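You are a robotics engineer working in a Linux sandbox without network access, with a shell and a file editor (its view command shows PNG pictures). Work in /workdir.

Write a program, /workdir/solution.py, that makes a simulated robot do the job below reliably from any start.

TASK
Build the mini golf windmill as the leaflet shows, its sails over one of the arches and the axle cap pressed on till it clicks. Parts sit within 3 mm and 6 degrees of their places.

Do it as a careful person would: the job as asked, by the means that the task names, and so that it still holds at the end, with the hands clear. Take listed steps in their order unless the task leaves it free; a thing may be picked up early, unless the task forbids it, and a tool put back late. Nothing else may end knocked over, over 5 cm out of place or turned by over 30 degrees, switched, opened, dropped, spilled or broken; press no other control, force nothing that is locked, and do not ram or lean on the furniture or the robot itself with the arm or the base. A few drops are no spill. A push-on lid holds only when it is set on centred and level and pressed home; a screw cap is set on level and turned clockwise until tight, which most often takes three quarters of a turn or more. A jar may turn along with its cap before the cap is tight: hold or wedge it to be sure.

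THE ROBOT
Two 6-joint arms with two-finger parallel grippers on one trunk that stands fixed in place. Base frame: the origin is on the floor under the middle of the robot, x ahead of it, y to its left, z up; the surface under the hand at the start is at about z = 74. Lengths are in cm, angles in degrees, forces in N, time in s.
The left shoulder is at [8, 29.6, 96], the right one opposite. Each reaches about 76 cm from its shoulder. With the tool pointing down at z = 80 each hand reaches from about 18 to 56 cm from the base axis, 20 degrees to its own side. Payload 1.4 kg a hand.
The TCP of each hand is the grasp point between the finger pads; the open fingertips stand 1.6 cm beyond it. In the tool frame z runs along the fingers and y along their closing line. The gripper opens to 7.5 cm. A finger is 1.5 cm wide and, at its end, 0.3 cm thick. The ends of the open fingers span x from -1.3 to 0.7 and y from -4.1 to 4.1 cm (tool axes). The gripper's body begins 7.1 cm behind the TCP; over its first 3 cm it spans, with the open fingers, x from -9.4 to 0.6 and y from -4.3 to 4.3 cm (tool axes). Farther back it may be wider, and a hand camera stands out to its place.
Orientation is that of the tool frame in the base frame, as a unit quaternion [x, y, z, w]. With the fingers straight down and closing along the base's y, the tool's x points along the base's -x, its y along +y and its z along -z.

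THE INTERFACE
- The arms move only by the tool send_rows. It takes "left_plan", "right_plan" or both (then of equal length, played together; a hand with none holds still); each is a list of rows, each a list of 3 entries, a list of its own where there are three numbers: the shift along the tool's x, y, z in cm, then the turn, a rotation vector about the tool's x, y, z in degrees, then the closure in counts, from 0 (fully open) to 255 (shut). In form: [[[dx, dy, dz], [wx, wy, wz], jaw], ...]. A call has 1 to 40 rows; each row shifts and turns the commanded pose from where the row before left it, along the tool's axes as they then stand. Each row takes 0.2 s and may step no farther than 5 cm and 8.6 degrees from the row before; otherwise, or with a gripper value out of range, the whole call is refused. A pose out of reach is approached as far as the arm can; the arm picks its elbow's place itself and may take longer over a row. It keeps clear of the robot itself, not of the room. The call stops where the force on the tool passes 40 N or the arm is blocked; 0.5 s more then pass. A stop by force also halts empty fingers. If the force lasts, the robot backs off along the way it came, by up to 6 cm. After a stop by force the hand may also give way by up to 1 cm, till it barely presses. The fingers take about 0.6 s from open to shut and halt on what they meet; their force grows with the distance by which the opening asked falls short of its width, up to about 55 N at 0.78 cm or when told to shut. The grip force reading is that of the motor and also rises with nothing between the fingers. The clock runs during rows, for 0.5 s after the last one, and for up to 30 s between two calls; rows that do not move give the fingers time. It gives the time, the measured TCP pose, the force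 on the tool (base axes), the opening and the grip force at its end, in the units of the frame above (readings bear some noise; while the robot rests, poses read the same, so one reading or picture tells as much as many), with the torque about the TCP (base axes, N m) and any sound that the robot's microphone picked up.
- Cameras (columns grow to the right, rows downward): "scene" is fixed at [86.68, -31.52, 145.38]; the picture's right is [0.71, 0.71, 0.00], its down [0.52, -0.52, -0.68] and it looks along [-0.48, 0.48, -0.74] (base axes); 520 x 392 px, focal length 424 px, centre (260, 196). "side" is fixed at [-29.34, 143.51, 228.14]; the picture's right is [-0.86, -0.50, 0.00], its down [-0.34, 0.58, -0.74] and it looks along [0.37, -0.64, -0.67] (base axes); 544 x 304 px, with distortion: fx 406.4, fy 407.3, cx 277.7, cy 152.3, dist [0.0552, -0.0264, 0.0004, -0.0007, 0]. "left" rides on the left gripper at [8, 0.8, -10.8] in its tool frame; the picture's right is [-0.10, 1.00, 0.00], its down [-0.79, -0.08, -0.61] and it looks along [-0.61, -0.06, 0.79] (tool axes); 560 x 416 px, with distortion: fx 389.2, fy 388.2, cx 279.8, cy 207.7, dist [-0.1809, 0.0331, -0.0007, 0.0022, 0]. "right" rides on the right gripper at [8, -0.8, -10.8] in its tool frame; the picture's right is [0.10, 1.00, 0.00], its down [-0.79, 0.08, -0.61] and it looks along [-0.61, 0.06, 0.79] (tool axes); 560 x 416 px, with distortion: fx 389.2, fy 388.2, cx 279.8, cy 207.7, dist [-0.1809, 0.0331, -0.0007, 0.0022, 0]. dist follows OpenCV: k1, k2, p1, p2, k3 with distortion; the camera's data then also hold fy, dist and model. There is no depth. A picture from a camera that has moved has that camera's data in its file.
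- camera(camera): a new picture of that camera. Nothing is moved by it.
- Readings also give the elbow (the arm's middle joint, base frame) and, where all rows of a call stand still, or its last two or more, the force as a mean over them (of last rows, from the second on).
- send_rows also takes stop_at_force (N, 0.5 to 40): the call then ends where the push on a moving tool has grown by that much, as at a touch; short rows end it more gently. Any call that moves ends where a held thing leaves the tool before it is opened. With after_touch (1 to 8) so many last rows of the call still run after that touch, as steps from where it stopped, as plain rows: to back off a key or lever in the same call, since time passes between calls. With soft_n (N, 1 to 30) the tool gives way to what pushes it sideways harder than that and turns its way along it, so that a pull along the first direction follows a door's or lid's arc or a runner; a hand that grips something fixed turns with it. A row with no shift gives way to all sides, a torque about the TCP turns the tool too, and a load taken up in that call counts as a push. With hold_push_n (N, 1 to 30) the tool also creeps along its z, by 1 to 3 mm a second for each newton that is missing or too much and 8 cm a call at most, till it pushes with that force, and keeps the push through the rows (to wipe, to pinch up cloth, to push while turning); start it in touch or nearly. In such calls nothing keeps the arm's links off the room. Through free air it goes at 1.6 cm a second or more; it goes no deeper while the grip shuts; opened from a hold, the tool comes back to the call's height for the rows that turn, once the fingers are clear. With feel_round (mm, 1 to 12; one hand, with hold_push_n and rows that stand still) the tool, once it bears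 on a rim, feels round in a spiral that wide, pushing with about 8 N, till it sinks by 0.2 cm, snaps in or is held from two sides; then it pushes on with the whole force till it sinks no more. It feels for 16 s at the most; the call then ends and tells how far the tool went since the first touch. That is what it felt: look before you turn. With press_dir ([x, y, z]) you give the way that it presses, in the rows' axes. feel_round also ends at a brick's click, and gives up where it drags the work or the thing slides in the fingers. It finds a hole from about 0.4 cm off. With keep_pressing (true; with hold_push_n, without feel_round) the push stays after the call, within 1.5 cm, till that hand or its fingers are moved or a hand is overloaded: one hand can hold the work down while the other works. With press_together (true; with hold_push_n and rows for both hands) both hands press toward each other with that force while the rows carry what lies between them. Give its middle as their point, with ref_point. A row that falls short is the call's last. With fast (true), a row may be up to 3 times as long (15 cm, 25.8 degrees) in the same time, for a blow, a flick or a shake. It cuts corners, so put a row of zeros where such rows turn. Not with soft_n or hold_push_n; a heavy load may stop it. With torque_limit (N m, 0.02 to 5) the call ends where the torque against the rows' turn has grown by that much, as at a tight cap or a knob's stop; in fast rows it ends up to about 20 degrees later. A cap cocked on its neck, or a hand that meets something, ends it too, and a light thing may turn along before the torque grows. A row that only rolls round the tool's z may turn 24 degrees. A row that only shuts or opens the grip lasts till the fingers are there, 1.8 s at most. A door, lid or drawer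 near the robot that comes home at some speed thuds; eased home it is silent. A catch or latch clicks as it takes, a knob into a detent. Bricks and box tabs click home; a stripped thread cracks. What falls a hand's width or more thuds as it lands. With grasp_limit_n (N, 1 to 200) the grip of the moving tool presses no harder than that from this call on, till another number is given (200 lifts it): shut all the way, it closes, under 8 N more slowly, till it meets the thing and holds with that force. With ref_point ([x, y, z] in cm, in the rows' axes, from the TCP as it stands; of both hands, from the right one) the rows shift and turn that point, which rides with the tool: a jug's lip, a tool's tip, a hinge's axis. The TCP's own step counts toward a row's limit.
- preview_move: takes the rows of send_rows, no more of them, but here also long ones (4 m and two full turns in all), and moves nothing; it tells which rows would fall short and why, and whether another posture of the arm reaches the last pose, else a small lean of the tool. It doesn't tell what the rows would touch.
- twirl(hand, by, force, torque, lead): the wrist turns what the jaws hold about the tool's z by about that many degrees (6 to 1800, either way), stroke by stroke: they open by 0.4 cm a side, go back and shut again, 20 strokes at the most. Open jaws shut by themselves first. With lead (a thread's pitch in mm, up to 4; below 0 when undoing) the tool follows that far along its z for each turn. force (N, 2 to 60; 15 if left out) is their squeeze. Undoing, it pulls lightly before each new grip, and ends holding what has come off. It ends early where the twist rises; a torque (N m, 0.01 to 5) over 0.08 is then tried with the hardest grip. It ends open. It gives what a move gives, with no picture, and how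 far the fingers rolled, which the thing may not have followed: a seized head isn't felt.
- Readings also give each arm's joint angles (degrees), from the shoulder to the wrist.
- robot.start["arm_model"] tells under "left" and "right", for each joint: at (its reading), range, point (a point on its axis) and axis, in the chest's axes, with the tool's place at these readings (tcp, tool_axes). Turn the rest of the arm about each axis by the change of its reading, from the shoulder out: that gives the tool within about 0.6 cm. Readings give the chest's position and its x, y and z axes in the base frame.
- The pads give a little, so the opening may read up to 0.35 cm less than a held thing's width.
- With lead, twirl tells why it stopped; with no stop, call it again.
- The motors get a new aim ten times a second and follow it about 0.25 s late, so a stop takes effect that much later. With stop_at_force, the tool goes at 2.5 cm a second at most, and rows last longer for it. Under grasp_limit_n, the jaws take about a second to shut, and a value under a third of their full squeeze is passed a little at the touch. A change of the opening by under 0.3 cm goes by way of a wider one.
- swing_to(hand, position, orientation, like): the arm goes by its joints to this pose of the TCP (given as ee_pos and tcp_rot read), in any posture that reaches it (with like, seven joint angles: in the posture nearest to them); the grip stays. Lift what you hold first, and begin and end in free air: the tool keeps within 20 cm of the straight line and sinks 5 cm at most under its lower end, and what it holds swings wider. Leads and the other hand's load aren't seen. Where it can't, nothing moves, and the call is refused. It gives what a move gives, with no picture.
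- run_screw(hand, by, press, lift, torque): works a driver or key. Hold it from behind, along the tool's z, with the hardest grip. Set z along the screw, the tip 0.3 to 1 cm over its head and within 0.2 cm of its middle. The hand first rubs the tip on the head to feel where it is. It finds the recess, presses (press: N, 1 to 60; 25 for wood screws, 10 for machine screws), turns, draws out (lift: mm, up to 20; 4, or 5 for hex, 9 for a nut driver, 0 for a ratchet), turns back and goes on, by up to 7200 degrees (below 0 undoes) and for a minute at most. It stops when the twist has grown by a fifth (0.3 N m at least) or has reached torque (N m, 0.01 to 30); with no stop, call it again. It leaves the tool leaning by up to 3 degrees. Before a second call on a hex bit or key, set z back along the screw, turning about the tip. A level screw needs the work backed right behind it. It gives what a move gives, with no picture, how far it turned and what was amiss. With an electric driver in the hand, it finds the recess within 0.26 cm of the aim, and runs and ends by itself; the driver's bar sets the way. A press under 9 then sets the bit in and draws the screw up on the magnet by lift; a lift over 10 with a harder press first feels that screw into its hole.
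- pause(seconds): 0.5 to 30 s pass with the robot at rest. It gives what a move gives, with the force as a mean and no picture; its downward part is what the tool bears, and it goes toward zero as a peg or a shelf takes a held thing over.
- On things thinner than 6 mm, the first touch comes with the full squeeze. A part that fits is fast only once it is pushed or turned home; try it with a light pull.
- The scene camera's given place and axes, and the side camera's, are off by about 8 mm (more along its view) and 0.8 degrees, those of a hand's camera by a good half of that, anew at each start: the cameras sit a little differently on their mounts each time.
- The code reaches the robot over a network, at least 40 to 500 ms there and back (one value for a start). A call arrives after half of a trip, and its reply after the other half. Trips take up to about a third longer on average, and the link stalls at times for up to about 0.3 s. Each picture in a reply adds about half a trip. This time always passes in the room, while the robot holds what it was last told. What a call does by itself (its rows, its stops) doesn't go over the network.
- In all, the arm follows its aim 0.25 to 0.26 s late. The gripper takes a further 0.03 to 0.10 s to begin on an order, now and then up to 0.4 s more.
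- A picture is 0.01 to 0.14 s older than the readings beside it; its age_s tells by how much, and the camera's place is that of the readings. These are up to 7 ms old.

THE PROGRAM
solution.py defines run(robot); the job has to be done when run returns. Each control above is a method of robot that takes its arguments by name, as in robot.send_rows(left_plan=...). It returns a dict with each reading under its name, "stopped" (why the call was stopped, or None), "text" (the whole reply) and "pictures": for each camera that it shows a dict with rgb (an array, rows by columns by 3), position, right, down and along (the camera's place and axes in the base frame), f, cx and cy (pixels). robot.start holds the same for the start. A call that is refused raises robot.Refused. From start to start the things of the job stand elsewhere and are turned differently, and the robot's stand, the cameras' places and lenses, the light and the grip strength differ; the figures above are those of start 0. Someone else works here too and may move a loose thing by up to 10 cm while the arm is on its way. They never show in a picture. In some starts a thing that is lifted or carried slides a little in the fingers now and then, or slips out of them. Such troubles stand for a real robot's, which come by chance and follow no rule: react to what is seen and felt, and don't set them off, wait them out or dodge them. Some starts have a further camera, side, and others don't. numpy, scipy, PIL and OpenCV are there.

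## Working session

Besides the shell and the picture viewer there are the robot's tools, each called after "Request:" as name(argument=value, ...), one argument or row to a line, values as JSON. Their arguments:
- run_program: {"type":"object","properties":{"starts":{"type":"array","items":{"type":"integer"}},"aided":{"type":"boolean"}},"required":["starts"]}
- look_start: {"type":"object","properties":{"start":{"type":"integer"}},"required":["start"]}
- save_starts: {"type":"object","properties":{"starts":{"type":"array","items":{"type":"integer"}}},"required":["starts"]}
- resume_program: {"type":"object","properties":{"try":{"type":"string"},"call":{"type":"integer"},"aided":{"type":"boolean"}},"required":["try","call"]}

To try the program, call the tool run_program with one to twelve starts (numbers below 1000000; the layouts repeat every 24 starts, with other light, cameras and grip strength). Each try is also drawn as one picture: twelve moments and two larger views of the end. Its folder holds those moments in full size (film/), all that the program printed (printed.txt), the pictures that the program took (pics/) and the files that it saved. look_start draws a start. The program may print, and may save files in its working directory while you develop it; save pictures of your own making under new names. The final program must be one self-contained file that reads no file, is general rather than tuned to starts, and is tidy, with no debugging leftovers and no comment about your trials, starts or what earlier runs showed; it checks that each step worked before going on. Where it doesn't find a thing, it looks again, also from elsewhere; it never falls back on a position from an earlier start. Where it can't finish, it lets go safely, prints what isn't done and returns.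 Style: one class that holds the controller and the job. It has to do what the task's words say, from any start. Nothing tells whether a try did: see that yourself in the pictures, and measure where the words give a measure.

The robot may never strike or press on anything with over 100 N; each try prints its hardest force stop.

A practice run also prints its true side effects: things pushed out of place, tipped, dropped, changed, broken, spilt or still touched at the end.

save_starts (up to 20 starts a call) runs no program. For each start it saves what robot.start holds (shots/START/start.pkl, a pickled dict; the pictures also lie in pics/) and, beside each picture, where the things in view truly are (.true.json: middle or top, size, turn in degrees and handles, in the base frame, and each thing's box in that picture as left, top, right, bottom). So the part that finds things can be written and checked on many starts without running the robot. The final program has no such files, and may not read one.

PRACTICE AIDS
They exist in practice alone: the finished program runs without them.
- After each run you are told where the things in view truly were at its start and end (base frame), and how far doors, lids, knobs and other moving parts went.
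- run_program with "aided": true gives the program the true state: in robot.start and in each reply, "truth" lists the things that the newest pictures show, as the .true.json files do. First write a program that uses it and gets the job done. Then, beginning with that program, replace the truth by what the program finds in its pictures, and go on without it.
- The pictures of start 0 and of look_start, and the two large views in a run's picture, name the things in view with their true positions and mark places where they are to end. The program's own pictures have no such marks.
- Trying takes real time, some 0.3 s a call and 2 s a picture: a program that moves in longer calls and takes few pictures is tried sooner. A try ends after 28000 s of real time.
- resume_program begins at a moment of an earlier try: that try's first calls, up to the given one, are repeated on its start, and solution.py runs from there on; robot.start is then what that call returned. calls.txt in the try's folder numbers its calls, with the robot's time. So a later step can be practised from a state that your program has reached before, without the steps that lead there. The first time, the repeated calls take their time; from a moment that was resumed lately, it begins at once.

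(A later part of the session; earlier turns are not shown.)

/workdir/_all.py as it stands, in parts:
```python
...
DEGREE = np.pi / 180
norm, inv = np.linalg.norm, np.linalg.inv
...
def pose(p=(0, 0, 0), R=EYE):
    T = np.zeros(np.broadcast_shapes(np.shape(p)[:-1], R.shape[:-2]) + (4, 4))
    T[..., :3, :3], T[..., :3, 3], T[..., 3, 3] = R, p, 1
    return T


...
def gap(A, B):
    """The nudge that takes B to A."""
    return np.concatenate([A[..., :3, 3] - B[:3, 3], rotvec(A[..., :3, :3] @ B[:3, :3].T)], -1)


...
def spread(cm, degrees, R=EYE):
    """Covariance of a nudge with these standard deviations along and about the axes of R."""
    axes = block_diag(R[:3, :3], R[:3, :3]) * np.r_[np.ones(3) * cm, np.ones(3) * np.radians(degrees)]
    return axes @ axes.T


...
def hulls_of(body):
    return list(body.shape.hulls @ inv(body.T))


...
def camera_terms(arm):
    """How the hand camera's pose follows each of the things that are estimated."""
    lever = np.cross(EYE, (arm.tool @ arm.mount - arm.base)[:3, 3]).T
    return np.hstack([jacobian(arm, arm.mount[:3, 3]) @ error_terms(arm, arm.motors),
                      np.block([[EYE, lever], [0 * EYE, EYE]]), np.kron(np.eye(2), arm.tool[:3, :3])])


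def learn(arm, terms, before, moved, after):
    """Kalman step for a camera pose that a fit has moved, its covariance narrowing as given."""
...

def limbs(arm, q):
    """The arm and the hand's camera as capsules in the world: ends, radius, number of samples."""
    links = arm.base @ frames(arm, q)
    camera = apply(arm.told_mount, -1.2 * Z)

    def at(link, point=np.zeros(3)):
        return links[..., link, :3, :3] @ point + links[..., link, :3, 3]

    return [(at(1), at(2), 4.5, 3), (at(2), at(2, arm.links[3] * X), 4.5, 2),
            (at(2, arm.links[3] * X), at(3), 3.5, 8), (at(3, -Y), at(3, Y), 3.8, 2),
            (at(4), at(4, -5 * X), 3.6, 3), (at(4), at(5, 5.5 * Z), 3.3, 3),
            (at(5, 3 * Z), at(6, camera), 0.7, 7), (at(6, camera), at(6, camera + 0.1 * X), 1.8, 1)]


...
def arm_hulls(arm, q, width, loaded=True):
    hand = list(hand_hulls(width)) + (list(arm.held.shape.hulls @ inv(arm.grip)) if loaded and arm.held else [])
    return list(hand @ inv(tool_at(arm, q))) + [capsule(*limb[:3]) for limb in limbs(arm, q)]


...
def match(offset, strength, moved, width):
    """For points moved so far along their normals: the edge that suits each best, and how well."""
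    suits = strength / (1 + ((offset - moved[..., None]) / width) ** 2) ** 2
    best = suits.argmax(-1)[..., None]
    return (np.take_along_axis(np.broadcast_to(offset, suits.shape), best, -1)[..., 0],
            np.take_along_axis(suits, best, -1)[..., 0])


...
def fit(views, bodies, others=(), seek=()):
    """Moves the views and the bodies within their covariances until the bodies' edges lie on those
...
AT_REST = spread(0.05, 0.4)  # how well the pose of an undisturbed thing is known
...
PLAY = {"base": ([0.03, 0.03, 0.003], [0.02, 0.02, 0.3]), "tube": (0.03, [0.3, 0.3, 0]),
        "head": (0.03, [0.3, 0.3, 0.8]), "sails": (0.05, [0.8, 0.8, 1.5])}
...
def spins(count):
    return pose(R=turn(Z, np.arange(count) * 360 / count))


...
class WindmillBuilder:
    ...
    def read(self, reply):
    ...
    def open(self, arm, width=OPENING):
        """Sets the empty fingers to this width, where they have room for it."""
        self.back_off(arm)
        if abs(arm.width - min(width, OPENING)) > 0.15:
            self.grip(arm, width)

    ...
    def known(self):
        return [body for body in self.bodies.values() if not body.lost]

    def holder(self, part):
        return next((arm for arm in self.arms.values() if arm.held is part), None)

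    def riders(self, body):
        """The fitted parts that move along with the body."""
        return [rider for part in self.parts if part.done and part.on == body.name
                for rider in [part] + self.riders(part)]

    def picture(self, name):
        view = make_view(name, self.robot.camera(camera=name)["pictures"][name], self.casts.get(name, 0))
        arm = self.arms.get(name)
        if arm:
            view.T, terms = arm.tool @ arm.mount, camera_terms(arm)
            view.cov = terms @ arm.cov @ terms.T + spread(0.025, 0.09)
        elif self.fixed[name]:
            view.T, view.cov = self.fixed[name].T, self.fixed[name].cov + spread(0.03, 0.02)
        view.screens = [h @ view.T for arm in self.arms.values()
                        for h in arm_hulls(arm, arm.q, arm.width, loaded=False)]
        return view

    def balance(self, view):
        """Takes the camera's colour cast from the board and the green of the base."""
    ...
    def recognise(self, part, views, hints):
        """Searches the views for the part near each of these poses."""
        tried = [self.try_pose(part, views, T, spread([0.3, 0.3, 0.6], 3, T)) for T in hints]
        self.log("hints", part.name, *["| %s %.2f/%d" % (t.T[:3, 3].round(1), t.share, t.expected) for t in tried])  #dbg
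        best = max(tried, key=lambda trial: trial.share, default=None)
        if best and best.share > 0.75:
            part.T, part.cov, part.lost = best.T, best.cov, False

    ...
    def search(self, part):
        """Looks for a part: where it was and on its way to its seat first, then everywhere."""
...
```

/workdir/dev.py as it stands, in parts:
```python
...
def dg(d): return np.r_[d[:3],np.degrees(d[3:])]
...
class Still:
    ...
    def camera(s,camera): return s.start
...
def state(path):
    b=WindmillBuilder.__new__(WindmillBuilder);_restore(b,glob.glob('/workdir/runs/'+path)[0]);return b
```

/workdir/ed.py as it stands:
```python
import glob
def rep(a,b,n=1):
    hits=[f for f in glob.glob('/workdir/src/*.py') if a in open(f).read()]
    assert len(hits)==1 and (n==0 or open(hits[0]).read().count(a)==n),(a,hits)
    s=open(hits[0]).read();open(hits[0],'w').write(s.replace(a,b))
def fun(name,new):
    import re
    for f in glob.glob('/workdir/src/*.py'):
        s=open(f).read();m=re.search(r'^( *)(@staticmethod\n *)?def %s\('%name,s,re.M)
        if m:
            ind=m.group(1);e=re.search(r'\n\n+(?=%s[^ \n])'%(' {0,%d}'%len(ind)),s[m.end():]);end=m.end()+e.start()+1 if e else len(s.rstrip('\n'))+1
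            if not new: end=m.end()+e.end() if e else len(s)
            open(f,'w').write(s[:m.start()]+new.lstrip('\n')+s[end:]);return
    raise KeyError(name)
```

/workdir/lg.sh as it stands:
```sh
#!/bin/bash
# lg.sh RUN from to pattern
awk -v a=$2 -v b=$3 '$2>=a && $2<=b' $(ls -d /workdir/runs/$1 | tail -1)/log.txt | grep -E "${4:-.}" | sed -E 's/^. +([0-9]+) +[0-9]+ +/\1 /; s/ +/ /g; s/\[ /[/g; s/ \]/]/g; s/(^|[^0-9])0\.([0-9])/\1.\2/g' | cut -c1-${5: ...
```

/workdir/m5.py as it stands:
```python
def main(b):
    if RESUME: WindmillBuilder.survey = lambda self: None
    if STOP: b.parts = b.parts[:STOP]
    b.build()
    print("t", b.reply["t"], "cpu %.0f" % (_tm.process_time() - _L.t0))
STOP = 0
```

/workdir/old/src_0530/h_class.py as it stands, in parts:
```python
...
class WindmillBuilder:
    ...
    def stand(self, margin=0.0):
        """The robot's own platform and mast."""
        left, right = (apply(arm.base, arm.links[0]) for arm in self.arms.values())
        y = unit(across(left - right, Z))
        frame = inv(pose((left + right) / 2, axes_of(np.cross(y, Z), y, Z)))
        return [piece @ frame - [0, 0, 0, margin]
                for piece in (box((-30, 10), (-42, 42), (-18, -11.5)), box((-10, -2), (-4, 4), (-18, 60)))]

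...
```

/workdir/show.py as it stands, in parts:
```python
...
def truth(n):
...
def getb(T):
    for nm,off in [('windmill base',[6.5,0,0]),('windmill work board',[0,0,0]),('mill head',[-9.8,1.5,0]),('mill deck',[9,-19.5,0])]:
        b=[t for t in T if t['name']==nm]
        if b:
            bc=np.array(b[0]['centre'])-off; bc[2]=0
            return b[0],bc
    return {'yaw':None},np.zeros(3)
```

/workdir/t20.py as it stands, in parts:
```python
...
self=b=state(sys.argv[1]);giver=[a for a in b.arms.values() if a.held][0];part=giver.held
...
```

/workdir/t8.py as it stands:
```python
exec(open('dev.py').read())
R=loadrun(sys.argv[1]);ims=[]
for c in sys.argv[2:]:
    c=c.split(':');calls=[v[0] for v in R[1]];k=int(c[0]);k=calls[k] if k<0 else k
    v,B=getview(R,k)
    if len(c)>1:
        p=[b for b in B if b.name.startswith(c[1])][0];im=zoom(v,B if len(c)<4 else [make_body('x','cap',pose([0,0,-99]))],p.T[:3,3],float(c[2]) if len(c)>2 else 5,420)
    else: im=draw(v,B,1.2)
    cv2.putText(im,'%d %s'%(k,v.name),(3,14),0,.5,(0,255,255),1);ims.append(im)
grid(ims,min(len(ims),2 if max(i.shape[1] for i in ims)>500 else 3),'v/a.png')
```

```bash
cd /workdir; cat looks.py; python3 - <<'EOF'
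import glob,re,numpy as np,collections
S=[];B=collections.defaultdict(list)
for f in glob.glob('runs/02[68]_*/log.txt'):
    if 'start72' in f: continue
    for l in open(f):
        m=re.search(r'look (left|right) ([\d.]+) of (\d+)',l)
        if m and int(m[3])>=20: S.append(float(m[2]))
        if re.match(r'1 +\d+ +\d+     ',l):
            for k,s,e in re.findall(r'(\w+) ([\d.]+)/(\d+)',l): B[k].append((float(s),int(e),f[5:16],int(l.split()[1])))
print(len(S),np.percentile(S,[0,1,2,5,10,25,50]))
for k,v in B.items():
    for lo in (20,50):
        s=[t[0] for t in v if t[1]>=lo]
        if s: print(k,lo,len(s),np.percentile(s,[0,1,5,25,50]).round(2),sorted(t for t in v if t[1]>=lo)[:2])
EOF
```

```text
import re,glob,sys,numpy as np
for f in sorted(sum((glob.glob('runs/%s/log.txt'%a) for a in sys.argv[1:]),[])):
    out=[]
    for l in open(f):
        m=re.search(r'look (left|right) ([\d.]+) of (\d+) \[(.*?)\] #(\d+)',l)
        if m and int(m[5])>45:
            d=np.array(m[4].split(),float)
            if np.linalg.norm(d[:3])>.6 or np.linalg.norm(d[3:])>1.5 or float(m[2])<.8: out.append('%s%s %s/%s %.1f/%.1f'%(m[5],m[1][0],m[2][1:],m[3],np.linalg.norm(d[:3]),np.linalg.norm(d[3:])))
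    print(f[5:-8],len(out),' | '.join(out[:7]))
1686 [0.07   0.6885 0.8    0.89   0.91   0.94   0.95  ]
boboar 20 966 [0.11 0.78 0.88 0.95 0.97] [(0.11, 168, '026_start84', 687), (0.34, 401, '026_start84', 573)]
boboar 50 890 [0.11 0.78 0.89 0.95 0.97] [(0.11, 168, '026_start84', 687), (0.34, 401, '026_start84', 573)]
babase 20 700 [0.5  0.72 0.82 0.93 0.96] [(0.5, 22, '028_start87', 776), (0.59, 26, '026_start83', 603)]
babase 50 559 [0.74 0.8  0.86 0.94 0.96] [(0.74, 113, '026_start84', 573), (0.77, 117, '028_start87', 715)]
fiplai 20 631 [0.19 0.47 0.8  0.92 0.95] [(0.19, 52, '026_start73', 639), (0.22, 44, '026_start73', 618)]
fiplai 50 428 [0.19 0.76 0.85 0.94 0.96] [(0.19, 52, '026_start73', 639), (0.24, 50, '026_start73', 636)]
seplai 20 560 [0.52 0.68 0.85 0.92 0.95] [(0.52, 22, '028_start87', 719), (0.55, 27, '028_start87', 765)]
seplai 50 420 [0.7  0.83 0.89 0.93 0.95] [(0.7, 51, '026_start79', 443), (0.8, 113, '026_start84', 390)]
fiarch 20 438 [0.49 0.69 0.81 0.9  0.95] [(0.49, 25, '026_start76', 15), (0.65, 20, '026_start84', 577)]
fiarch 50 285 [0.67 0.76 0.81 0.88 0.93] [(0.67, 75, '026_start79', 203), (0.67, 83, '026_start76', 301)]
search 20 419 [0.66 0.75 0.81 0.9  0.94] [(0.66, 25, '026_start83', 706), (0.66, 36, '026_start83', 234)]
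search 50 265 [0.77 0.8  0.84 0.9  0.94] [(0.77, 51, '026_start84', 592), (0.77, 197, '026_start84', 329)]
hehead 20 736 [0.18 0.69 0.87 0.94 0.97] [(0.18, 219, '026_start73', 636), (0.21, 226, '026_start73', 618)]
hehead 50 569 [0.18 0.59 0.87 0.94 0.96] [(0.18, 219, '026_start73', 636), (0.21, 226, '026_start73', 618)]
tutube 20 544 [0.09 0.28 0.8  0.94 0.97] [(0.09, 71, '026_start73', 627), (0.14, 74, '026_start73', 636)]
tutube 50 362 [0.09 0.16 0.83 0.93 0.98] [(0.09, 71, '026_start73', 627), (0.14, 74, '026_start73', 636)]
dedeck 20 689 [0.27 0.64 0.83 0.95 0.98] [(0.27, 126, '026_start73', 618), (0.27, 127, '026_start73', 621)]
dedeck 50 520 [0.27 0.37 0.89 0.96 0.98] [(0.27, 126, '026_start73', 618), (0.27, 127, '026_start73', 621)]
sasail 20 519 [0.29 0.67 0.89 0.93 0.96] [(0.29, 312, '026_start84', 832), (0.32, 461, '028_start75', 838)]
sasail 50 467 [0.29 0.66 0.89 0.93 0.96] [(0.29, 312, '026_start84', 832), (0.32, 461, '028_start75', 838)]
cacap 20 188 [0.   0.37 0.69 0.89 0.96] [(0.0, 26, '026_start84', 573), (0.0, 26, '026_start84', 687)]
cacap 50 84 [0.53 0.58 0.69 0.82 0.92] [(0.53, 50, '026_start79', 765), (0.59, 56, '026_start79', 758)]
spspac 20 232 [0.   0.05 0.82 0.95 0.97] [(0.0, 30, '026_start84', 569), (0.0, 32, '026_start84', 573)]
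spspac 50 90 [0.87 0.88 0.91 0.96 0.98] [(0.87, 57, '026_start76', 644), (0.88, 65, '026_start88', 575)]
```

```bash
cd /workdir; ./lg.sh 026_start84 560 580 'look|   |travel|confirm' 200 | tail -22; ./lg.sh 026_start84 680 695 'look|   |travel|confirm' 200 | tail -14; python3 t8.py 026_start84 573 687
```

```text
562 STATE trouble 562 call 562 t 637.8
564 travel right 1 21 [-10. -5. 100. 62. 0. 0.] [1.93 -45.19 28.83]
565 send right 21 lag [-.02 -.33 .25 .55 -.41 -.29] F [1.9 .5 .6] w 5.61 None
566 travel left 1 19 [-57.69 8.32 110.22 64.25 -9.16 -96.03] [-14.87 -5.43 17.64]
567 send left 19 lag [-.12 .11 -.26 .55 -.48 -1.09] F [-1.8 2.8 -.1] w 7.48 None
569 look left .71 of 786 [.02 -.01 .01 -.13 .02 .08] #569
569 boboar .55/316 babase .82/118 fiplai .96/14 seplai .90/36 fiarch .65/4 search .80/37 dedeck .99/43 tutube 1.00/9 spspac .00/30 sasail .98/145 cacap .42/30
570 travel left 2 17 [-61.47 -10.74 126.77 58.31 -10.34 -64.69] [-19.29 .46 18.39]
571 send left 17 lag [-.03 -.35 .36 .44 .52 -.98] F [1.4 -2.3 .4] w 7.48 None
573 look left .56 of 917 [0. -0. -.03 .07 -.06 .04] #573
573 boboar .34/401 babase .74/113 fiplai .98/24 seplai 1.00/22 search .99/50 dedeck .98/73 tutube 1.00/14 spspac .00/32 sasail .67/155 cacap .00/26
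574 travel left 1 18 [-54.8 -7.29 124.67 60.54 -12.47 31.5] [-12.57 7.15 19.45]
575 send left 18 lag [-.19 -.14 .08 .41 -.54 .9] F [-1.3 .9 -.9] w 7.48 None
577 look left .89 of 653 [-.03 -.1 -.01 -.16 .08 -.19] #577
577 boboar .80/113 babase .82/124 fiplai 1.00/14 seplai .97/39 fiarch .65/20 search .88/52 dedeck .99/81 tutube .97/33 spspac .95/24 sasail .95/131 cacap .96/18
577 hints head | [-7.5 1.5 3.1] .94/307
577 FOUND head [-7.46 1.54 3.14] True [-16.4 14.21 .67]
577 plan head left .92 = .07 + .84 best .07 .11 [0. 0. 1.9] [.17 0. -.98]
577 plan head right inf = inf + inf best .10 .32 [0. 0. 1.9] [0. 0. 1.]
578 send left 2 lag [-.15 -.09 .05 .4 -.44 .36] F [.7 -.3 -.7] w 6.99 None
579 travel left 1 17 [-39.56 10.32 122.35 40.56 -6.52 -40.21] [-7.72 1.47 11.88]
580 send left 17 lag [-.03 .53 -.3 -.34 .42 -1.13] F [-.4 -.5 .3] w 6.99 None
690 creep [.02 -.08 -.04 -.24 .05 .32] lag [.07 -.16 -.24 .07 -.4 .33] [1.9 1.4 5.1]
691 send left 2 lag [.02 .18 .23 -.74 -.44 -.19] F [1.1 1.4 5.1] w 2.28 None
691 gripped 2.28 13.9 [-.03 -.08 .03 .33 .06 -.22]
692 send left 9 lag [-.01 -.43 -.04 .65 -.32 .57] F [-.8 -1. -.8] w 2.28 None
692 end spacer [.42]
692 TROUBLE the left arm has no free way
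692 STATE trouble 692 call 692 t 813.6
694 travel left 1 4 [-27.22 21.05 134.19 43. 10.97 -30.95] [-16.68 8.15 6.24]
694 left hand would fall short: row 4 (row 4: the arm would meet the robot's body; short by .5 cm and .0 degrees; no clear posture reaches the last pose from here; it does with the tool turned by [21.
694 TROUBLE the left arm can't go the planned way
694 STATE trouble 694 call 694 t 816.1
695 end spacer [.42]
695 TROUBLE the left arm has no free way
695 STATE trouble 695 call 695 t 818.5
```

View /workdir/v/a.png

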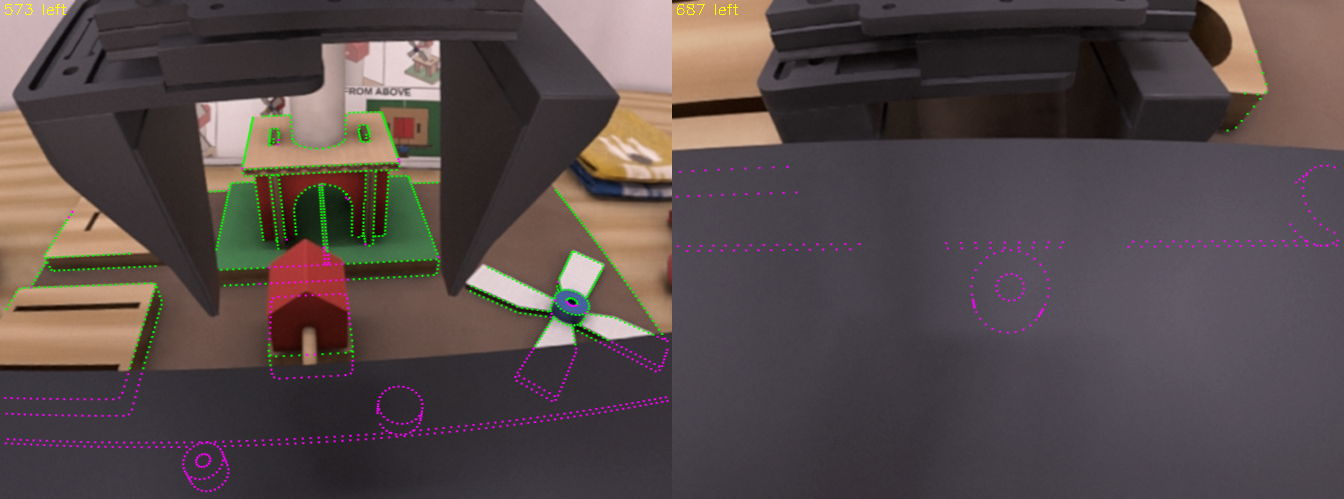

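```bash
cd /workdir; grep -ho "ststan [0-9./]*" runs/*/log.txt | awk '{print $2}' | tr '\n' ' ' | cut -c1-900; echo; grep -l ststan runs/*/log.txt | tr '\n' ' '; python3 - <<'EOF'
exec(open('dev.py').read())
for d in sorted(glob.glob('runs/02[68]_*')):
    b=state(d[5:]+'/state_first_plain_wall_done.pkl');O=getb(truth(int(d.split('start')[1])%24))[1]+[0,0,74]
    print(d[5:],dg(gap(b.stand.T,pose(-O))),b.stand.lost,list(b.fixed))
EOF
cat src/c_solid.py
```

```text
026_start73 [-0.11 -0.19 -0.1   0.01 -0.    0.  ] True ['scene', 'side']
026_start76 [-0.11  0.26 -0.21 -0.06 -0.    0.08] True ['scene', 'side']
026_start79 [-0.04  0.37 -0.03 -0.04 -0.   -0.06] True ['scene', 'side']
026_start83 [-0.05 -0.09 -0.05 -0.01 -0.    0.04] True ['scene', 'side']
026_start84 [-0.1   0.38 -0.2  -0.03 -0.02  0.02] True ['scene', 'side']
026_start88 [-0.09  0.21  0.02 -0.   -0.01 -0.22] True ['scene', 'side']
028_start72 [-0.08  0.28 -0.17 -0.04 -0.    0.04] True ['scene', 'side']
028_start74 [-0.1  -0.16 -0.16 -0.01 -0.01 -0.06] True ['scene', 'side']
028_start75 [-0.25 -0.44 -0.27  0.02  0.01 -0.05] True ['scene', 'side']
028_start87 [-0.11 -0.23 -0.21  0.03 -0.01  0.01] True ['scene', 'side']
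# ---------------------------------------------------------------- solids

# The outline's two axes and the extrusion's axis of a prism, as columns.
ALONG = {"z": EYE, "x": np.array([Y, Z, X]).T, "y": np.array([X, Z, -Y]).T}


def rect(x, y, half_x, half_y):
    return np.array([[-1, -1], [1, -1], [1, 1], [-1, 1]]) * [half_x, half_y] + [x, y]


def circle(x, y, radius, corners=28):
    a = np.arange(corners) * 2 * np.pi / corners
    return np.c_[np.cos(a), np.sin(a)] * radius * 1.004 + [x, y]


def mirrored(right_half):
    """A counter-clockwise outline from its right half, listed from the bottom up."""
    half = np.array(right_half, float)
    return np.vstack([half, half[::-1] * [-1, 1]])


def sides_of(outline):
    """Each side's ends and outward normal, and the normal of the side before it."""
    a = np.c_[outline, np.zeros(len(outline))]
    b = np.roll(a, -1, 0)
    normals = unit(np.cross(b - a, Z))
    return zip(a, b, normals, np.roll(normals, 1, 0))


def prism(outline, low, high, axis, ends, sides=None, marks=(), smooth=False, rims=(-1, 1)):
    """An extruded outline with the colours of its ends and sides, and marks drawn on its ends.

    A mark is (outline, colour, end), with end 1 for the high end and -1 for the low one. `rims`
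    names the ends whose rims are sharp; `smooth` sides show only as an outline. An edge is stored
    as its two ends, its faces' normals, the ways into these faces, their colours, and whether it
    shows only as an outline.
    """
    sides, rows = sides or ends, []
    for a, b, normal, before in sides_of(outline):
        for end in rims:
            up = Z * (high if end > 0 else low)
            rows.append((a + up, b + up, Z * end, normal, -normal, -Z * end, ends, sides, False))
        if np.cross(before, normal)[2] > 0 or before @ normal < 0.8:
            rows.append((a + Z * low, a + Z * high, normal, before, np.cross(Z, normal),
                         np.cross(before, Z), sides, sides, smooth or before @ normal > 0.8))
    for mark, colour, end in marks:
        up = Z * (high if end > 0 else low)
        for a, b, normal, _ in sides_of(mark):
            rows.append((a + up, b + up, Z * end, Z * end, normal, -normal, ends, colour, False))
    edges = np.array([row[:6] for row in rows]) @ ALONG[axis].T
    corners = edges[:, :2].reshape(-1, 3)
    middle = (corners.min(0) + corners.max(0)) / 2
    return Record(outline=np.array(outline, float), low=low, high=high, axes=ALONG[axis],
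                  edges=edges, colours=[[COLOUR_INDEX[name] for name in row[6:8]] for row in rows],
                  only_outline=[row[8] for row in rows], middle=middle,
                  radius=norm(corners - middle, axis=1).max())


def wire(corners, inside, colour, facing):
    """Lines on the outline of a thing that lies on the side of `inside`."""
    edges = np.array([(a, b, facing, -facing, inside - a, inside - a)
                      for a, b in zip(corners, corners[1:])])
    return Record(outline=None, edges=edges, colours=[[COLOUR_INDEX[colour]] * 2] * len(edges),
                  only_outline=[False] * len(edges))


def hides(solid, points, eye):
    """Whether the prism lies between each point and the eye, all in its own frame."""
    hidden = np.zeros(len(points), bool)
    rays, away = unit(eye - points), solid.middle - points
    near = np.flatnonzero((away * away).sum(1) - (away * rays).sum(1) ** 2 < solid.radius ** 2 + 0.1)
    if len(near) == 0:
        return hidden
    start = (points[near] + 0.03 * rays[near]) @ solid.axes
    way = eye @ solid.axes - start
    ends = np.array([solid.low + 1e-3, solid.high - 1e-3])
    t = np.clip(np.sort((ends - start[:, 2:]) / (way[:, 2:] + 1e-12)), 0, 1)
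    keep = t[:, 1] > t[:, 0]
    near, start, way, t = near[keep], start[keep], way[keep], t[keep]
    a = solid.outline[None] - start[:, None, :2]
    e = np.roll(solid.outline, -1, 0) - solid.outline
    wx, wy = way[:, :1], way[:, 1:2]
    det = wx * e[:, 1] - wy * e[:, 0] + 1e-12
    on_ray = (a[..., 0] * e[:, 1] - a[..., 1] * e[:, 0]) / det
    on_side = (a[..., 0] * wy - a[..., 1] * wx) / det
    crossing = (on_side >= 0) & (on_side < 1) & (on_ray > t[:, :1])
    hidden[near] = (crossing.sum(1) % 2 == 1) | (crossing & (on_ray < t[:, 1:])).any(1)
    return hidden


def make_shape(pieces, step=0.4, hulls=None):
    """A rigid thing made of prisms, with sample points along all its edges."""
    edges = np.concatenate([p.edges for p in pieces])
    lengths = norm(edges[:, 1] - edges[:, 0], axis=1)
    counts = np.maximum(1, np.round(lengths / step)).astype(int)
    edge = np.repeat(np.arange(len(edges)), counts)
    share = np.concatenate([(np.arange(n) + 0.5) / n for n in counts])[:, None]
    edges = edges[edge]
    return Record(solids=[p for p in pieces if p.outline is not None], edge=edge,
                  points=edges[:, 0] * (1 - share) + edges[:, 1] * share,
                  tangents=unit(edges[:, 1] - edges[:, 0]), normals=edges[:, 2:4],
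                  inwards=edges[:, 4:6], lengths=(lengths / counts)[edge],
                  colours=np.concatenate([p.colours for p in pieces])[edge],
                  only_outline=np.concatenate([p.only_outline for p in pieces])[edge],
                  hulls=np.array(hulls or [hull(p.edges[:, :2].reshape(-1, 3)) for p in pieces]))


def hulls_of(body):
    return list(body.shape.hulls @ inv(body.T))
```

```bash
cd /workdir; cat > e4.py <<'EOF'
from ed import *
rep('''        view.screens = [h @ view.T for arm in self.arms.values()
                        for h in arm_hulls(arm, arm.q, arm.width, loaded=False)]
        return view
''','''        robot = [h for each in self.arms.values() for h in arm_hulls(each, each.q, each.width, loaded=False)]
        view.screens = [h @ view.T for h in robot + (hulls_of(self.stand) if arm else [])]
        return view
''')
fun('look','''
    def look(self, *names, seek=(), again=False):
        """Takes pictures and fits the cameras, the mill and the held part to them. The things in
        `seek` are fitted too, and may be as far off as their covariances say."""
        self.read(self.robot.pause(seconds=0.5))
        views, bodies = [self.picture(name) for name in names], self.known()
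        self.board.cov = spread(0.002, 0.005)
        moving = [body for body in bodies if body.done or body in seek or self.holder(body)]
        for body in moving:
            body.riders = self.riders(body)
            body.cov = body.cov + spread(*PLAY.get(body.kind, (0.03, 0.3)), body.T)
        for thing in views + bodies:
            thing.prior = thing.T, thing.cov
        fit(views, bodies, seek=views + list(seek))
        for view in views: self.log("look", view.name, "%.2f of %d" % (view.share, view.expected), dg(gap(view.T, view.prior[0])), view=view)  #dbg
        self.log("   ", " ".join("%s %.2f/%d" % (b.name[:2] + b.kind[:4], b.share, b.expected) for b in bodies if b.expected > 3))  #dbg
        doubted = [view for view in views if view.name in self.arms and view.share < 0.8 and view.expected > 20]
        if doubted and not again:
            for view in doubted:
                loosen(self.arms[view.name])
            for body in bodies:
                body.T, body.cov = body.prior
            return self.look(*names, seek=seek, again=True)
        for body in bodies:
            if body not in moving or (body.share < 0.5 and body.expected > 5):
                body.T, body.cov = body.prior[0], AT_REST
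        views = [view for view in views if view.share > 0.55 and view.expected > 20]
        for view in views:
            self.adopt(view)
        for arm in self.arms.values():
            if arm.held:
                arm.grip = inv(arm.tool) @ arm.held.T
        sails = self.bodies["sails"]
        if views and sails.done and sails.share < 0.6 and sails.expected > 60:  # they turn freely
            self.recognise(sails, views, sails.T @ spins(48)[:12])
        return views

    def adopt(self, view):
        """Takes over what a fitted view tells about its camera."""
        if view.name not in self.casts:
            self.balance(view)
        if view.name in self.fixed:
            self.fixed[view.name] = view
        else:
            arm, (T, cov) = self.arms[view.name], view.prior
            held, arm.held = arm.held, None
            learn(arm, camera_terms(arm), cov, gap(view.T, T), view.cov)
            arm.held = held
''')
rep('''def limbs(arm, q):''','''def loosen(arm):
    """Allows that the arm is farther from its reckoned pose than usual."""
    arm.cov[18:24, 18:24] += np.eye(6) * (0.4 * DEGREE) ** 2


def limbs(arm, q):''')
EOF
python3 e4.py; python3 build.py m5.py; cat build.py; grep -n "NOTES" -r *.py | head -2
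```

```text
import sys,glob
src=''.join(open(f).read() for f in sorted(glob.glob('/workdir/src/*.py')))
if sys.argv[1]=='final': src=''.join(l for l in src.splitlines(True) if not l.rstrip().endswith('#dbg'))
else:
    src+=open('dbg.py').read()+open(sys.argv[1]).read()
    if len(sys.argv)>2: src+='\nRESUME=%r\n'%('/workdir/'+sys.argv[2])
    if len(sys.argv)>3: src+='STOP=%s\n'%sys.argv[3]
compile(src,'solution.py','exec');open('solution.py','w').write(src)
```

Request:
run_program(
  starts=[72,96,100,103],
)

```text
start 72: the program ran to its end; ended at 1419 s after 1184 calls; force stops 0; side effects: none; picture: runs/029_start72/film.png
truly, at the start (base frame, cm): plain mill wall middle [57.0, 32.0, 80.0], turned 0.0 degrees; arched mill wall middle [38.5, 29.0, 78.7], turned -90.0 degrees; plain mill wall middle [57.0, 26.0, 80.0], turned 0.0 degrees; arched mill wall middle [44.5, 29.0, 78.7], turned -90.0 degrees; mill deck middle [58.0, -10.5, 76.0], turned -90.0 degrees; tower tube middle [32.1, 30.2, 78.8], turned -145.0 degrees; mill head middle [39.2, 10.5, 78.9], turned -90.0 degrees; cork spacer middle [29.3, 22.8, 74.8], turned 83.0 degrees; sail cross middle [41.7, -12.0, 75.5], turned -84.0 degrees; yellow axle cap middle [36.2, 0.1, 75.2], turned -117.0 degrees; windmill work board middle [49.0, 9.0, 75.5], turned -90.0 degrees; windmill base middle [55.5, 9.0, 75.5], turned -90.0 degrees; green long-sleeved shirt middle [48.1, 50.1, 76.6], its own corners (two of the hem, then the upper outer ends) [[43.5, 49.5, 74.3], [43.0, 53.9, 74.1], [50.6, 56.2, 75.6], [56.0, 46.5, 74.4]], the middle of its top edge [51.4, 59.9, 74.2], 17% lying open; red t-shirt middle [45.2, -33.0, 76.2], its own corners (two of the hem, then the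 upper outer ends) [[40.1, -35.3, 74.3], [45.6, -32.4, 74.2], [48.4, -39.2, 74.1], [40.8, -21.5, 74.1]], the middle of its top edge [49.7, -29.5, 74.2], 22% lying open
truly, at the end (base frame, cm): plain mill wall middle [55.6, 12.8, 80.2], turned 0.0 degrees; arched mill wall middle [52.4, 9.0, 80.1], turned -90.0 degrees; plain mill wall middle [55.6, 5.2, 80.2], turned 0.0 degrees; arched mill wall middle [58.8, 9.0, 80.1], turned -90.0 degrees; mill deck middle [55.7, 8.9, 85.3], turned -90.0 degrees; tower tube middle [55.7, 8.9, 89.0], turned 172.0 degrees; mill head middle [53.4, 8.9, 95.3], turned -89.0 degrees; cork spacer middle [52.4, 8.9, 95.4], turned 91.0 degrees; sail cross middle [50.7, 8.9, 95.4], turned 91.0 degrees; yellow axle cap middle [48.9, 8.8, 95.5], turned 91.0 degrees; red t-shirt middle [45.2, -33.0, 76.2], its own corners (two of the hem, then the upper outer ends) [[40.1, -35.3, 74.3], [45.6, -32.4, 74.2], [48.4, -39.2, 74.1], [40.8, -21.5, 74.1]], the middle of its top edge [49.7, -29.5, 74.2], 22% lying open; green long-sleeved shirt middle [48.1, 50.1, 76.6], its own corners (two of the hem, then the upper outer ends) [[43.5, 49.5, 74.3], [43.0, 53.9, 74.1], [50.6, 56.2, 75.6], [56.0, 46.5, 74.4]], the middle of its top edge [51.4, 59.9, 74.2], 17% lying open; windmill work board middle [49.0, 9.0, 75.5], turned -90.0 degrees; windmill base middle [55.6, 9.0, 75.5], turned -90.0 degrees; folded t-shirt middle [71.1, -30.0, 77.1], turned -89.0 degrees; folded t-shirt middle [71.0, -30.8, 75.0], turned -91.0 degrees
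MEET first arched wall 3.1969913085943986 [ -5.1   16.9  106.7   44.05  57.64 -77.52] [ 46.58   5.98 107.34  11.46 -11.38 -36.55] [-0.  -4.9  6.7]
Setback: the deck isn't seen where it was
FOUND deck [  9.96 -16.69   0.67] False [-9.25 16.99  0.27]
RETRY deck 1.2 [1.24 0.42 0.72]
RETRY deck 1.2 [1.26 0.47 0.55]
RETRY spacer 4.6 [4.41 0.12 1.92]
Setback: the sails is nowhere to be seen
Setback: the sails is nowhere to be seen
FOUND sails [ 2.52  0.11 21.53] True [0.06 0.1  0.37]
SOUND heard: snap
The windmill is built.
t 1419.2 cpu 109

start 96: the program ran to its end; ended at 1192 s after 986 calls; force stops 0; side effects: none; picture: runs/029_start96/film.png
truly, at the start (base frame, cm): plain mill wall middle [57.0, 32.0, 80.0], turned 0.0 degrees; arched mill wall middle [38.5, 29.0, 78.7], turned -90.0 degrees; plain mill wall middle [57.0, 26.0, 80.0], turned 0.0 degrees; arched mill wall middle [44.5, 29.0, 78.7], turned -90.0 degrees; mill deck middle [58.0, -10.5, 76.0], turned -90.0 degrees; tower tube middle [32.1, 30.2, 78.8], turned -145.0 degrees; mill head middle [39.2, 10.5, 78.9], turned -90.0 degrees; cork spacer middle [29.3, 22.8, 74.8], turned 83.0 degrees; sail cross middle [41.7, -12.0, 75.5], turned -84.0 degrees; yellow axle cap middle [36.2, 0.1, 75.2], turned -117.0 degrees; red t-shirt middle [45.2, -33.0, 76.2], its own corners (two of the hem, then the upper outer ends) [[40.1, -35.3, 74.3], [45.6, -32.4, 74.2], [48.4, -39.2, 74.1], [40.8, -21.5, 74.1]], the middle of its top edge [49.7, -29.5, 74.2], 22% lying open; windmill work board middle [49.0, 9.0, 75.5], turned -90.0 degrees; windmill base middle [55.5, 9.0, 75.5], turned -90.0 degrees; green long-sleeved shirt middle [48.1, 50.1, 76.6], its own corners (two of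 the hem, then the upper outer ends) [[43.5, 49.5, 74.3], [43.0, 53.9, 74.1], [50.6, 56.2, 75.6], [56.0, 46.5, 74.4]], the middle of its top edge [51.4, 59.9, 74.2], 17% lying open
truly, at the end (base frame, cm): plain mill wall middle [55.6, 12.8, 80.2], turned 0.0 degrees; arched mill wall middle [52.4, 9.0, 80.1], turned -90.0 degrees; plain mill wall middle [55.6, 5.2, 80.2], turned 0.0 degrees; arched mill wall middle [58.8, 9.0, 80.1], turned -90.0 degrees; mill deck middle [55.7, 9.0, 85.3], turned -90.0 degrees; tower tube middle [55.7, 9.0, 89.0], turned -178.0 degrees; mill head middle [53.4, 9.0, 95.3], turned -90.0 degrees; cork spacer middle [52.4, 9.0, 95.4], turned 90.0 degrees; sail cross middle [50.7, 9.0, 95.4], turned 89.0 degrees; yellow axle cap middle [49.0, 9.0, 95.5], turned 90.0 degrees; red t-shirt middle [45.2, -33.0, 76.2], its own corners (two of the hem, then the upper outer ends) [[40.1, -35.3, 74.3], [45.6, -32.4, 74.2], [48.4, -39.2, 74.1], [40.8, -21.5, 74.1]], the middle of its top edge [49.7, -29.5, 74.2], 22% lying open; green long-sleeved shirt middle [48.1, 50.1, 76.6], its own corners (two of the hem, then the upper outer ends) [[43.5, 49.5, 74.3], [43.0, 53.9, 74.1], [50.6, 56.2, 75.6], [56.0, 46.5, 74.4]], the middle of its top edge [51.4, 59.9, 74.2], 17% lying open; windmill work board middle [49.0, 9.0, 75.5], turned -90.0 degrees; windmill base middle [55.5, 9.0, 75.5], turned -90.0 degrees; folded t-shirt middle [71.1, -30.0, 77.1], turned -89.0 degrees; folded t-shirt middle [71.0, -30.8, 75.0], turned -91.0 degrees
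MEET first arched wall 3.2422700433661764 [ -8.85  26.05  86.17  60.22  48.96 -63.23] [ 48.     1.87 123.8  -13.91  -1.27 -30.75] [-0.  -4.9  6.7]
Setback: the fingers missed the first arched wall
MEET first arched wall 3.456704666115709 [-33.89  37.65  71.32  56.54  54.01 -96.47] [ 13.19 -31.64 134.6   25.71 -34.99 -35.85] [-0.  -4.9  6.7]
Setback: the first arched wall or its seat isn't seen where it should be
MEET first arched wall 3.4033659373325693 [ -6.18  16.43  98.26  62.4   41.03 -70.65] [ 44.51   3.99 134.94 -33.08 -20.17 -22.17] [-0.  -4.9  6.7]
Setback: the fingers missed the first arched wall
FOUND first arched wall [-4.52 21.44  1.92] False [-0.3  25.83  9.78]
FOUND first arched wall [ 9.63 -0.03  2.44] False [-0.02  0.12  0.95]
FOUND sails [ 17.09 -12.91   0.33] False [-14.9   24.57 138.16]
Setback: the sails doesn't sit as it should
FOUND sails [ 2.55  0.26 21.65] False [0.15 0.19 1.15]
SOUND heard: snap
The windmill is built.
t 1191.9 cpu 69

start 100: the program ran to its end; ended at 1290 s after 1127 calls; force stops 0; side effects: none; picture: runs/029_start100/film.png
truly, at the start (base frame, cm): plain mill wall middle [57.0, 27.0, 80.0], turned 0.0 degrees; arched mill wall middle [38.5, 24.0, 78.7], turned -90.0 degrees; plain mill wall middle [57.0, 21.0, 80.0], turned 0.0 degrees; arched mill wall middle [44.5, 24.0, 78.7], turned -90.0 degrees; mill deck middle [58.0, -15.5, 76.0], turned -90.0 degrees; tower tube middle [40.5, 13.5, 79.1], turned -90.0 degrees; mill head middle [39.2, 5.5, 78.9], turned -90.0 degrees; cork spacer middle [33.6, -2.1, 75.3], turned -39.0 degrees; sail cross middle [42.5, -15.0, 75.5], turned -90.0 degrees; yellow axle cap middle [34.4, 19.2, 75.2], turned -161.0 degrees; windmill work board middle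 [49.0, 4.0, 75.5], turned -90.0 degrees; green long-sleeved shirt middle [48.1, 45.1, 76.6], its own corners (two of the hem, then the upper outer ends) [[43.5, 44.5, 74.3], [43.0, 48.9, 74.1], [50.6, 51.2, 75.6], [56.0, 41.5, 74.4]], the middle of its top edge [51.4, 54.9, 74.2], 17% lying open; windmill base middle [55.5, 4.0, 75.5], turned -90.0 degrees; red t-shirt middle [45.2, -38.0, 76.2], its own corners (two of the hem, then the upper outer ends) [[40.1, -40.4, 74.3], [45.6, -37.4, 74.2], [48.4, -44.2, 74.1], [40.8, -26.5, 74.1]], the middle of its top edge [49.7, -34.5, 74.2], 22% lying open
truly, at the end (base frame, cm): plain mill wall middle [55.6, 7.8, 80.2], turned 0.0 degrees; arched mill wall middle [52.3, 4.1, 80.1], turned -90.0 degrees; plain mill wall middle [55.6, 0.2, 80.2], turned 0.0 degrees; arched mill wall middle [58.7, 4.1, 80.1], turned -90.0 degrees; mill deck middle [55.6, 4.1, 85.3], turned -90.0 degrees; tower tube middle [55.7, 4.1, 89.0], turned -45.0 degrees; mill head middle [53.4, 4.2, 95.3], turned -91.0 degrees; cork spacer middle [52.4, 4.2, 95.4], turned -91.0 degrees; sail cross middle [50.6, 4.2, 95.4], turned 89.0 degrees; yellow axle cap middle [48.9, 4.3, 95.5], turned 89.0 degrees; red t-shirt middle [45.2, -38.0, 76.2], its own corners (two of the hem, then the upper outer ends) [[40.1, -40.4, 74.3], [45.6, -37.4, 74.2], [48.4, -44.2, 74.1], [40.8, -26.5, 74.1]], the middle of its top edge [49.7, -34.5, 74.2], 22% lying open; green long-sleeved shirt middle [48.1, 45.1, 76.6], its own corners (two of the hem, then the upper outer ends) [[43.5, 44.5, 74.3], [43.0, 48.9, 74.1], [50.6, 51.2, 75.6], [56.0, 41.5, 74.4]], the middle of its top edge [51.4, 54.9, 74.2], 17% lying open; windmill work board middle [49.0, 4.0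, 75.5], turned -90.0 degrees; folded t-shirt middle [71.1, -35.0, 77.1], turned -89.0 degrees; folded t-shirt middle [71.0, -35.9, 75.0], turned -91.0 degrees
RETRY first arched wall 7.5 [7.18 0.2  1.24]
Setback: the left arm fell short
FOUND first arched wall [ 9.69 -0.05  2.44] False [0.02 0.07 0.55]
RETRY deck 1.2 [1.29 0.35 0.79]
RETRY sails 3.0 [3.14 0.46 3.08]
FOUND sails [ 2.52  0.03 21.46] True [0.11 0.08 0.06]
RETRY cap 1.0 [0.85 0.13 1.06]
SOUND heard: snap
The windmill is built.
t 1290.4 cpu 64

start 103: the program ran to its end; ended at 2210 s after 2705 calls; force stops 0; side effects: none; picture: runs/029_start103/film.png
truly, at the start (base frame, cm): plain mill wall middle [57.0, 17.0, 80.0], turned 0.0 degrees; arched mill wall middle [38.5, 14.0, 78.7], turned -90.0 degrees; plain mill wall middle [57.0, 11.0, 80.0], turned 0.0 degrees; arched mill wall middle [44.5, 14.0, 78.7], turned -90.0 degrees; mill deck middle [58.0, -25.5, 76.0], turned -90.0 degrees; tower tube middle [37.0, -10.7, 79.1], turned 2.0 degrees; mill head middle [39.2, -4.5, 78.9], turned -90.0 degrees; cork spacer middle [43.8, -11.5, 75.4], turned -161.0 degrees; sail cross middle [42.5, -25.0, 75.5], turned -90.0 degrees; yellow axle cap middle [31.6, -29.7, 74.6], turned -83.0 degrees; green long-sleeved shirt middle [48.1, 35.1, 76.6], its own corners (two of the hem, then the upper outer ends) [[43.5, 34.5, 74.3], [43.0, 38.9, 74.1], [50.6, 41.2, 75.6], [56.0, 31.5, 74.4]], the middle of its top edge [51.4, 44.9, 74.2], 17% lying open; windmill work board middle [49.0, -6.0, 75.5], turned -90.0 degrees; windmill base middle [55.5, -6.0, 75.5], turned -90.0 degrees; red t-shirt middle [45.2, -48.0, 76.2], its own corners (two of the hem, then the upper outer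 ends) [[40.1, -50.4, 74.3], [45.6, -47.4, 74.2], [48.4, -54.2, 74.1], [40.8, -36.5, 74.1]], the middle of its top edge [49.7, -44.5, 74.2], 22% lying open
truly, at the end (base frame, cm): plain mill wall middle [56.8, -1.8, 80.2], turned 1.0 degrees; arched mill wall middle [53.7, -5.7, 80.2], turned -89.0 degrees; plain mill wall middle [58.2, -14.9, 76.7], turned 16.0 degrees; arched mill wall middle [60.1, -5.5, 80.5], turned -89.0 degrees; mill deck middle [57.0, -5.4, 85.6], turned -86.0 degrees; tower tube middle [37.1, -10.6, 79.1], turned 2.0 degrees; mill head middle [39.3, -4.4, 78.9], turned -90.0 degrees; cork spacer middle [43.9, -11.4, 75.4], turned -161.0 degrees; sail cross middle [42.6, -24.9, 75.5], turned -90.0 degrees; yellow axle cap middle [31.6, -29.7, 74.6], turned -83.0 degrees; green long-sleeved shirt middle [48.1, 35.1, 76.6], its own corners (two of the hem, then the upper outer ends) [[43.5, 34.5, 74.3], [43.0, 38.9, 74.1], [50.6, 41.2, 75.6], [56.0, 31.5, 74.4]], the middle of its top edge [51.4, 44.9, 74.2], 17% lying open; red t-shirt middle [45.2, -48.0, 76.2], its own corners (two of the hem, then the upper outer ends) [[40.1, -50.4, 74.3], [45.6, -47.4, 74.2], [48.4, -54.2, 74.1], [40.8, -36.5, 74.1]], the middle of its top edge [49.7, -44.5, 74.2], 22% lying open; folded t-shirt middle [71.1, -45.0, 77.1], turned -89.0 degrees
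RETRY first arched wall 3.75 [3.61 0.23 4.27]
RETRY first arched wall 3.75 [3.82 0.22 1.24]
RETRY first arched wall 3.75 [4.22 0.13 1.69]
RETRY first arched wall 3.75 [4.63 0.27 3.4 ]
RETRY first arched wall 3.75 [4.05 0.17 3.74]
Setback: the first arched wall doesn't find its way in
FOUND first arched wall [10.74  0.19  2.79] False [0.32 0.2  3.69]
Setback: no hand can bear on the first arched wall
FOUND first arched wall [10.77  0.19  2.75] True [0.32 0.14 3.69]
Setback: the first arched wall or its seat isn't seen where it should be
FOUND first arched wall [10.67  0.23  2.8 ] True [0.33 0.15 3.71]
FOUND first arched wall [10.79  0.27  2.74] True [0.21 0.08 3.45]
FOUND second arched wall [4.47 0.11 2.75] True [0.29 0.1  3.4 ]
Setback: no hand can bear on the second arched wall
FOUND second arched wall [4.46 0.12 2.76] True [0.3  0.06 3.49]
RETRY deck 1.2 [0.98 0.55 2.98]
RETRY deck 1.2 [1.11 0.68 2.51]
RETRY deck 1.2 [1.06 0.67 2.5 ]
RETRY deck 1.2 [1.12 0.78 2.54]
RETRY deck 1.2 [1.06 0.53 2.72]
Setback: the deck doesn't find its way in
RETRY deck 1.2 [1.05 0.75 2.58]
RETRY deck 1.2 [1.01 0.54 2.03]
RETRY deck 1.2 [1.1  0.73 2.18]
RETRY deck 1.2 [1.03 0.66 2.76]
RETRY deck 1.2 [0.93 0.76 3.09]
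Setback: the deck doesn't find its way in
RETRY deck 1.2 [0.98 0.66 2.83]
FOUND deck [ 7.78  0.57 10.32] True [0.32 0.4  3.82]
Setback: the deck doesn't sit as it should
FOUND deck [ 7.75  0.56 10.33] True [0.36 0.37 3.86]
RETRY deck 1.2 [1.18 0.75 2.3 ]
RETRY deck 1.2 [1.07 0.74 1.87]
RETRY deck 1.2 [0.99 0.63 2.37]
RETRY deck 1.2 [1.04 0.53 2.19]
RETRY deck 1.2 [0.97 0.63 2.83]
Setback: the deck doesn't find its way in
RETRY deck 1.2 [1.06 0.57 1.75]
RETRY deck 1.2 [0.98 0.63 2.58]
RETRY deck 1.2 [0.91 0.65 2.95]
RETRY deck 1.2 [0.93 0.6  2.21]
RETRY deck 1.2 [0.95 0.54 2.64]
Setback: the deck doesn't find its way in
RETRY deck 1.2 [0.98 0.72 2.22]
RETRY deck 1.2 [0.95 0.72 2.66]
RETRY deck 1.2 [0.92 0.78 2.56]
RETRY deck 1.2 [1.04 0.56 2.68]
RETRY deck 1.2 [1.02 0.69 2.32]
Setback: the deck doesn't find its way in
RETRY deck 1.2 [0.94 0.76 2.63]
RETRY deck 1.2 [1.   0.57 1.78]
RETRY deck 1.2 [1.   0.65 2.53]
RETRY deck 1.2 [0.98 0.7  1.72]
FOUND deck [ 7.9   0.5  10.31] True [0.27 0.26 4.22]
Setback: the deck doesn't sit as it should
Not done: deck, tube, head, spacer, sails, cap.
t 2210.3 cpu 128
```

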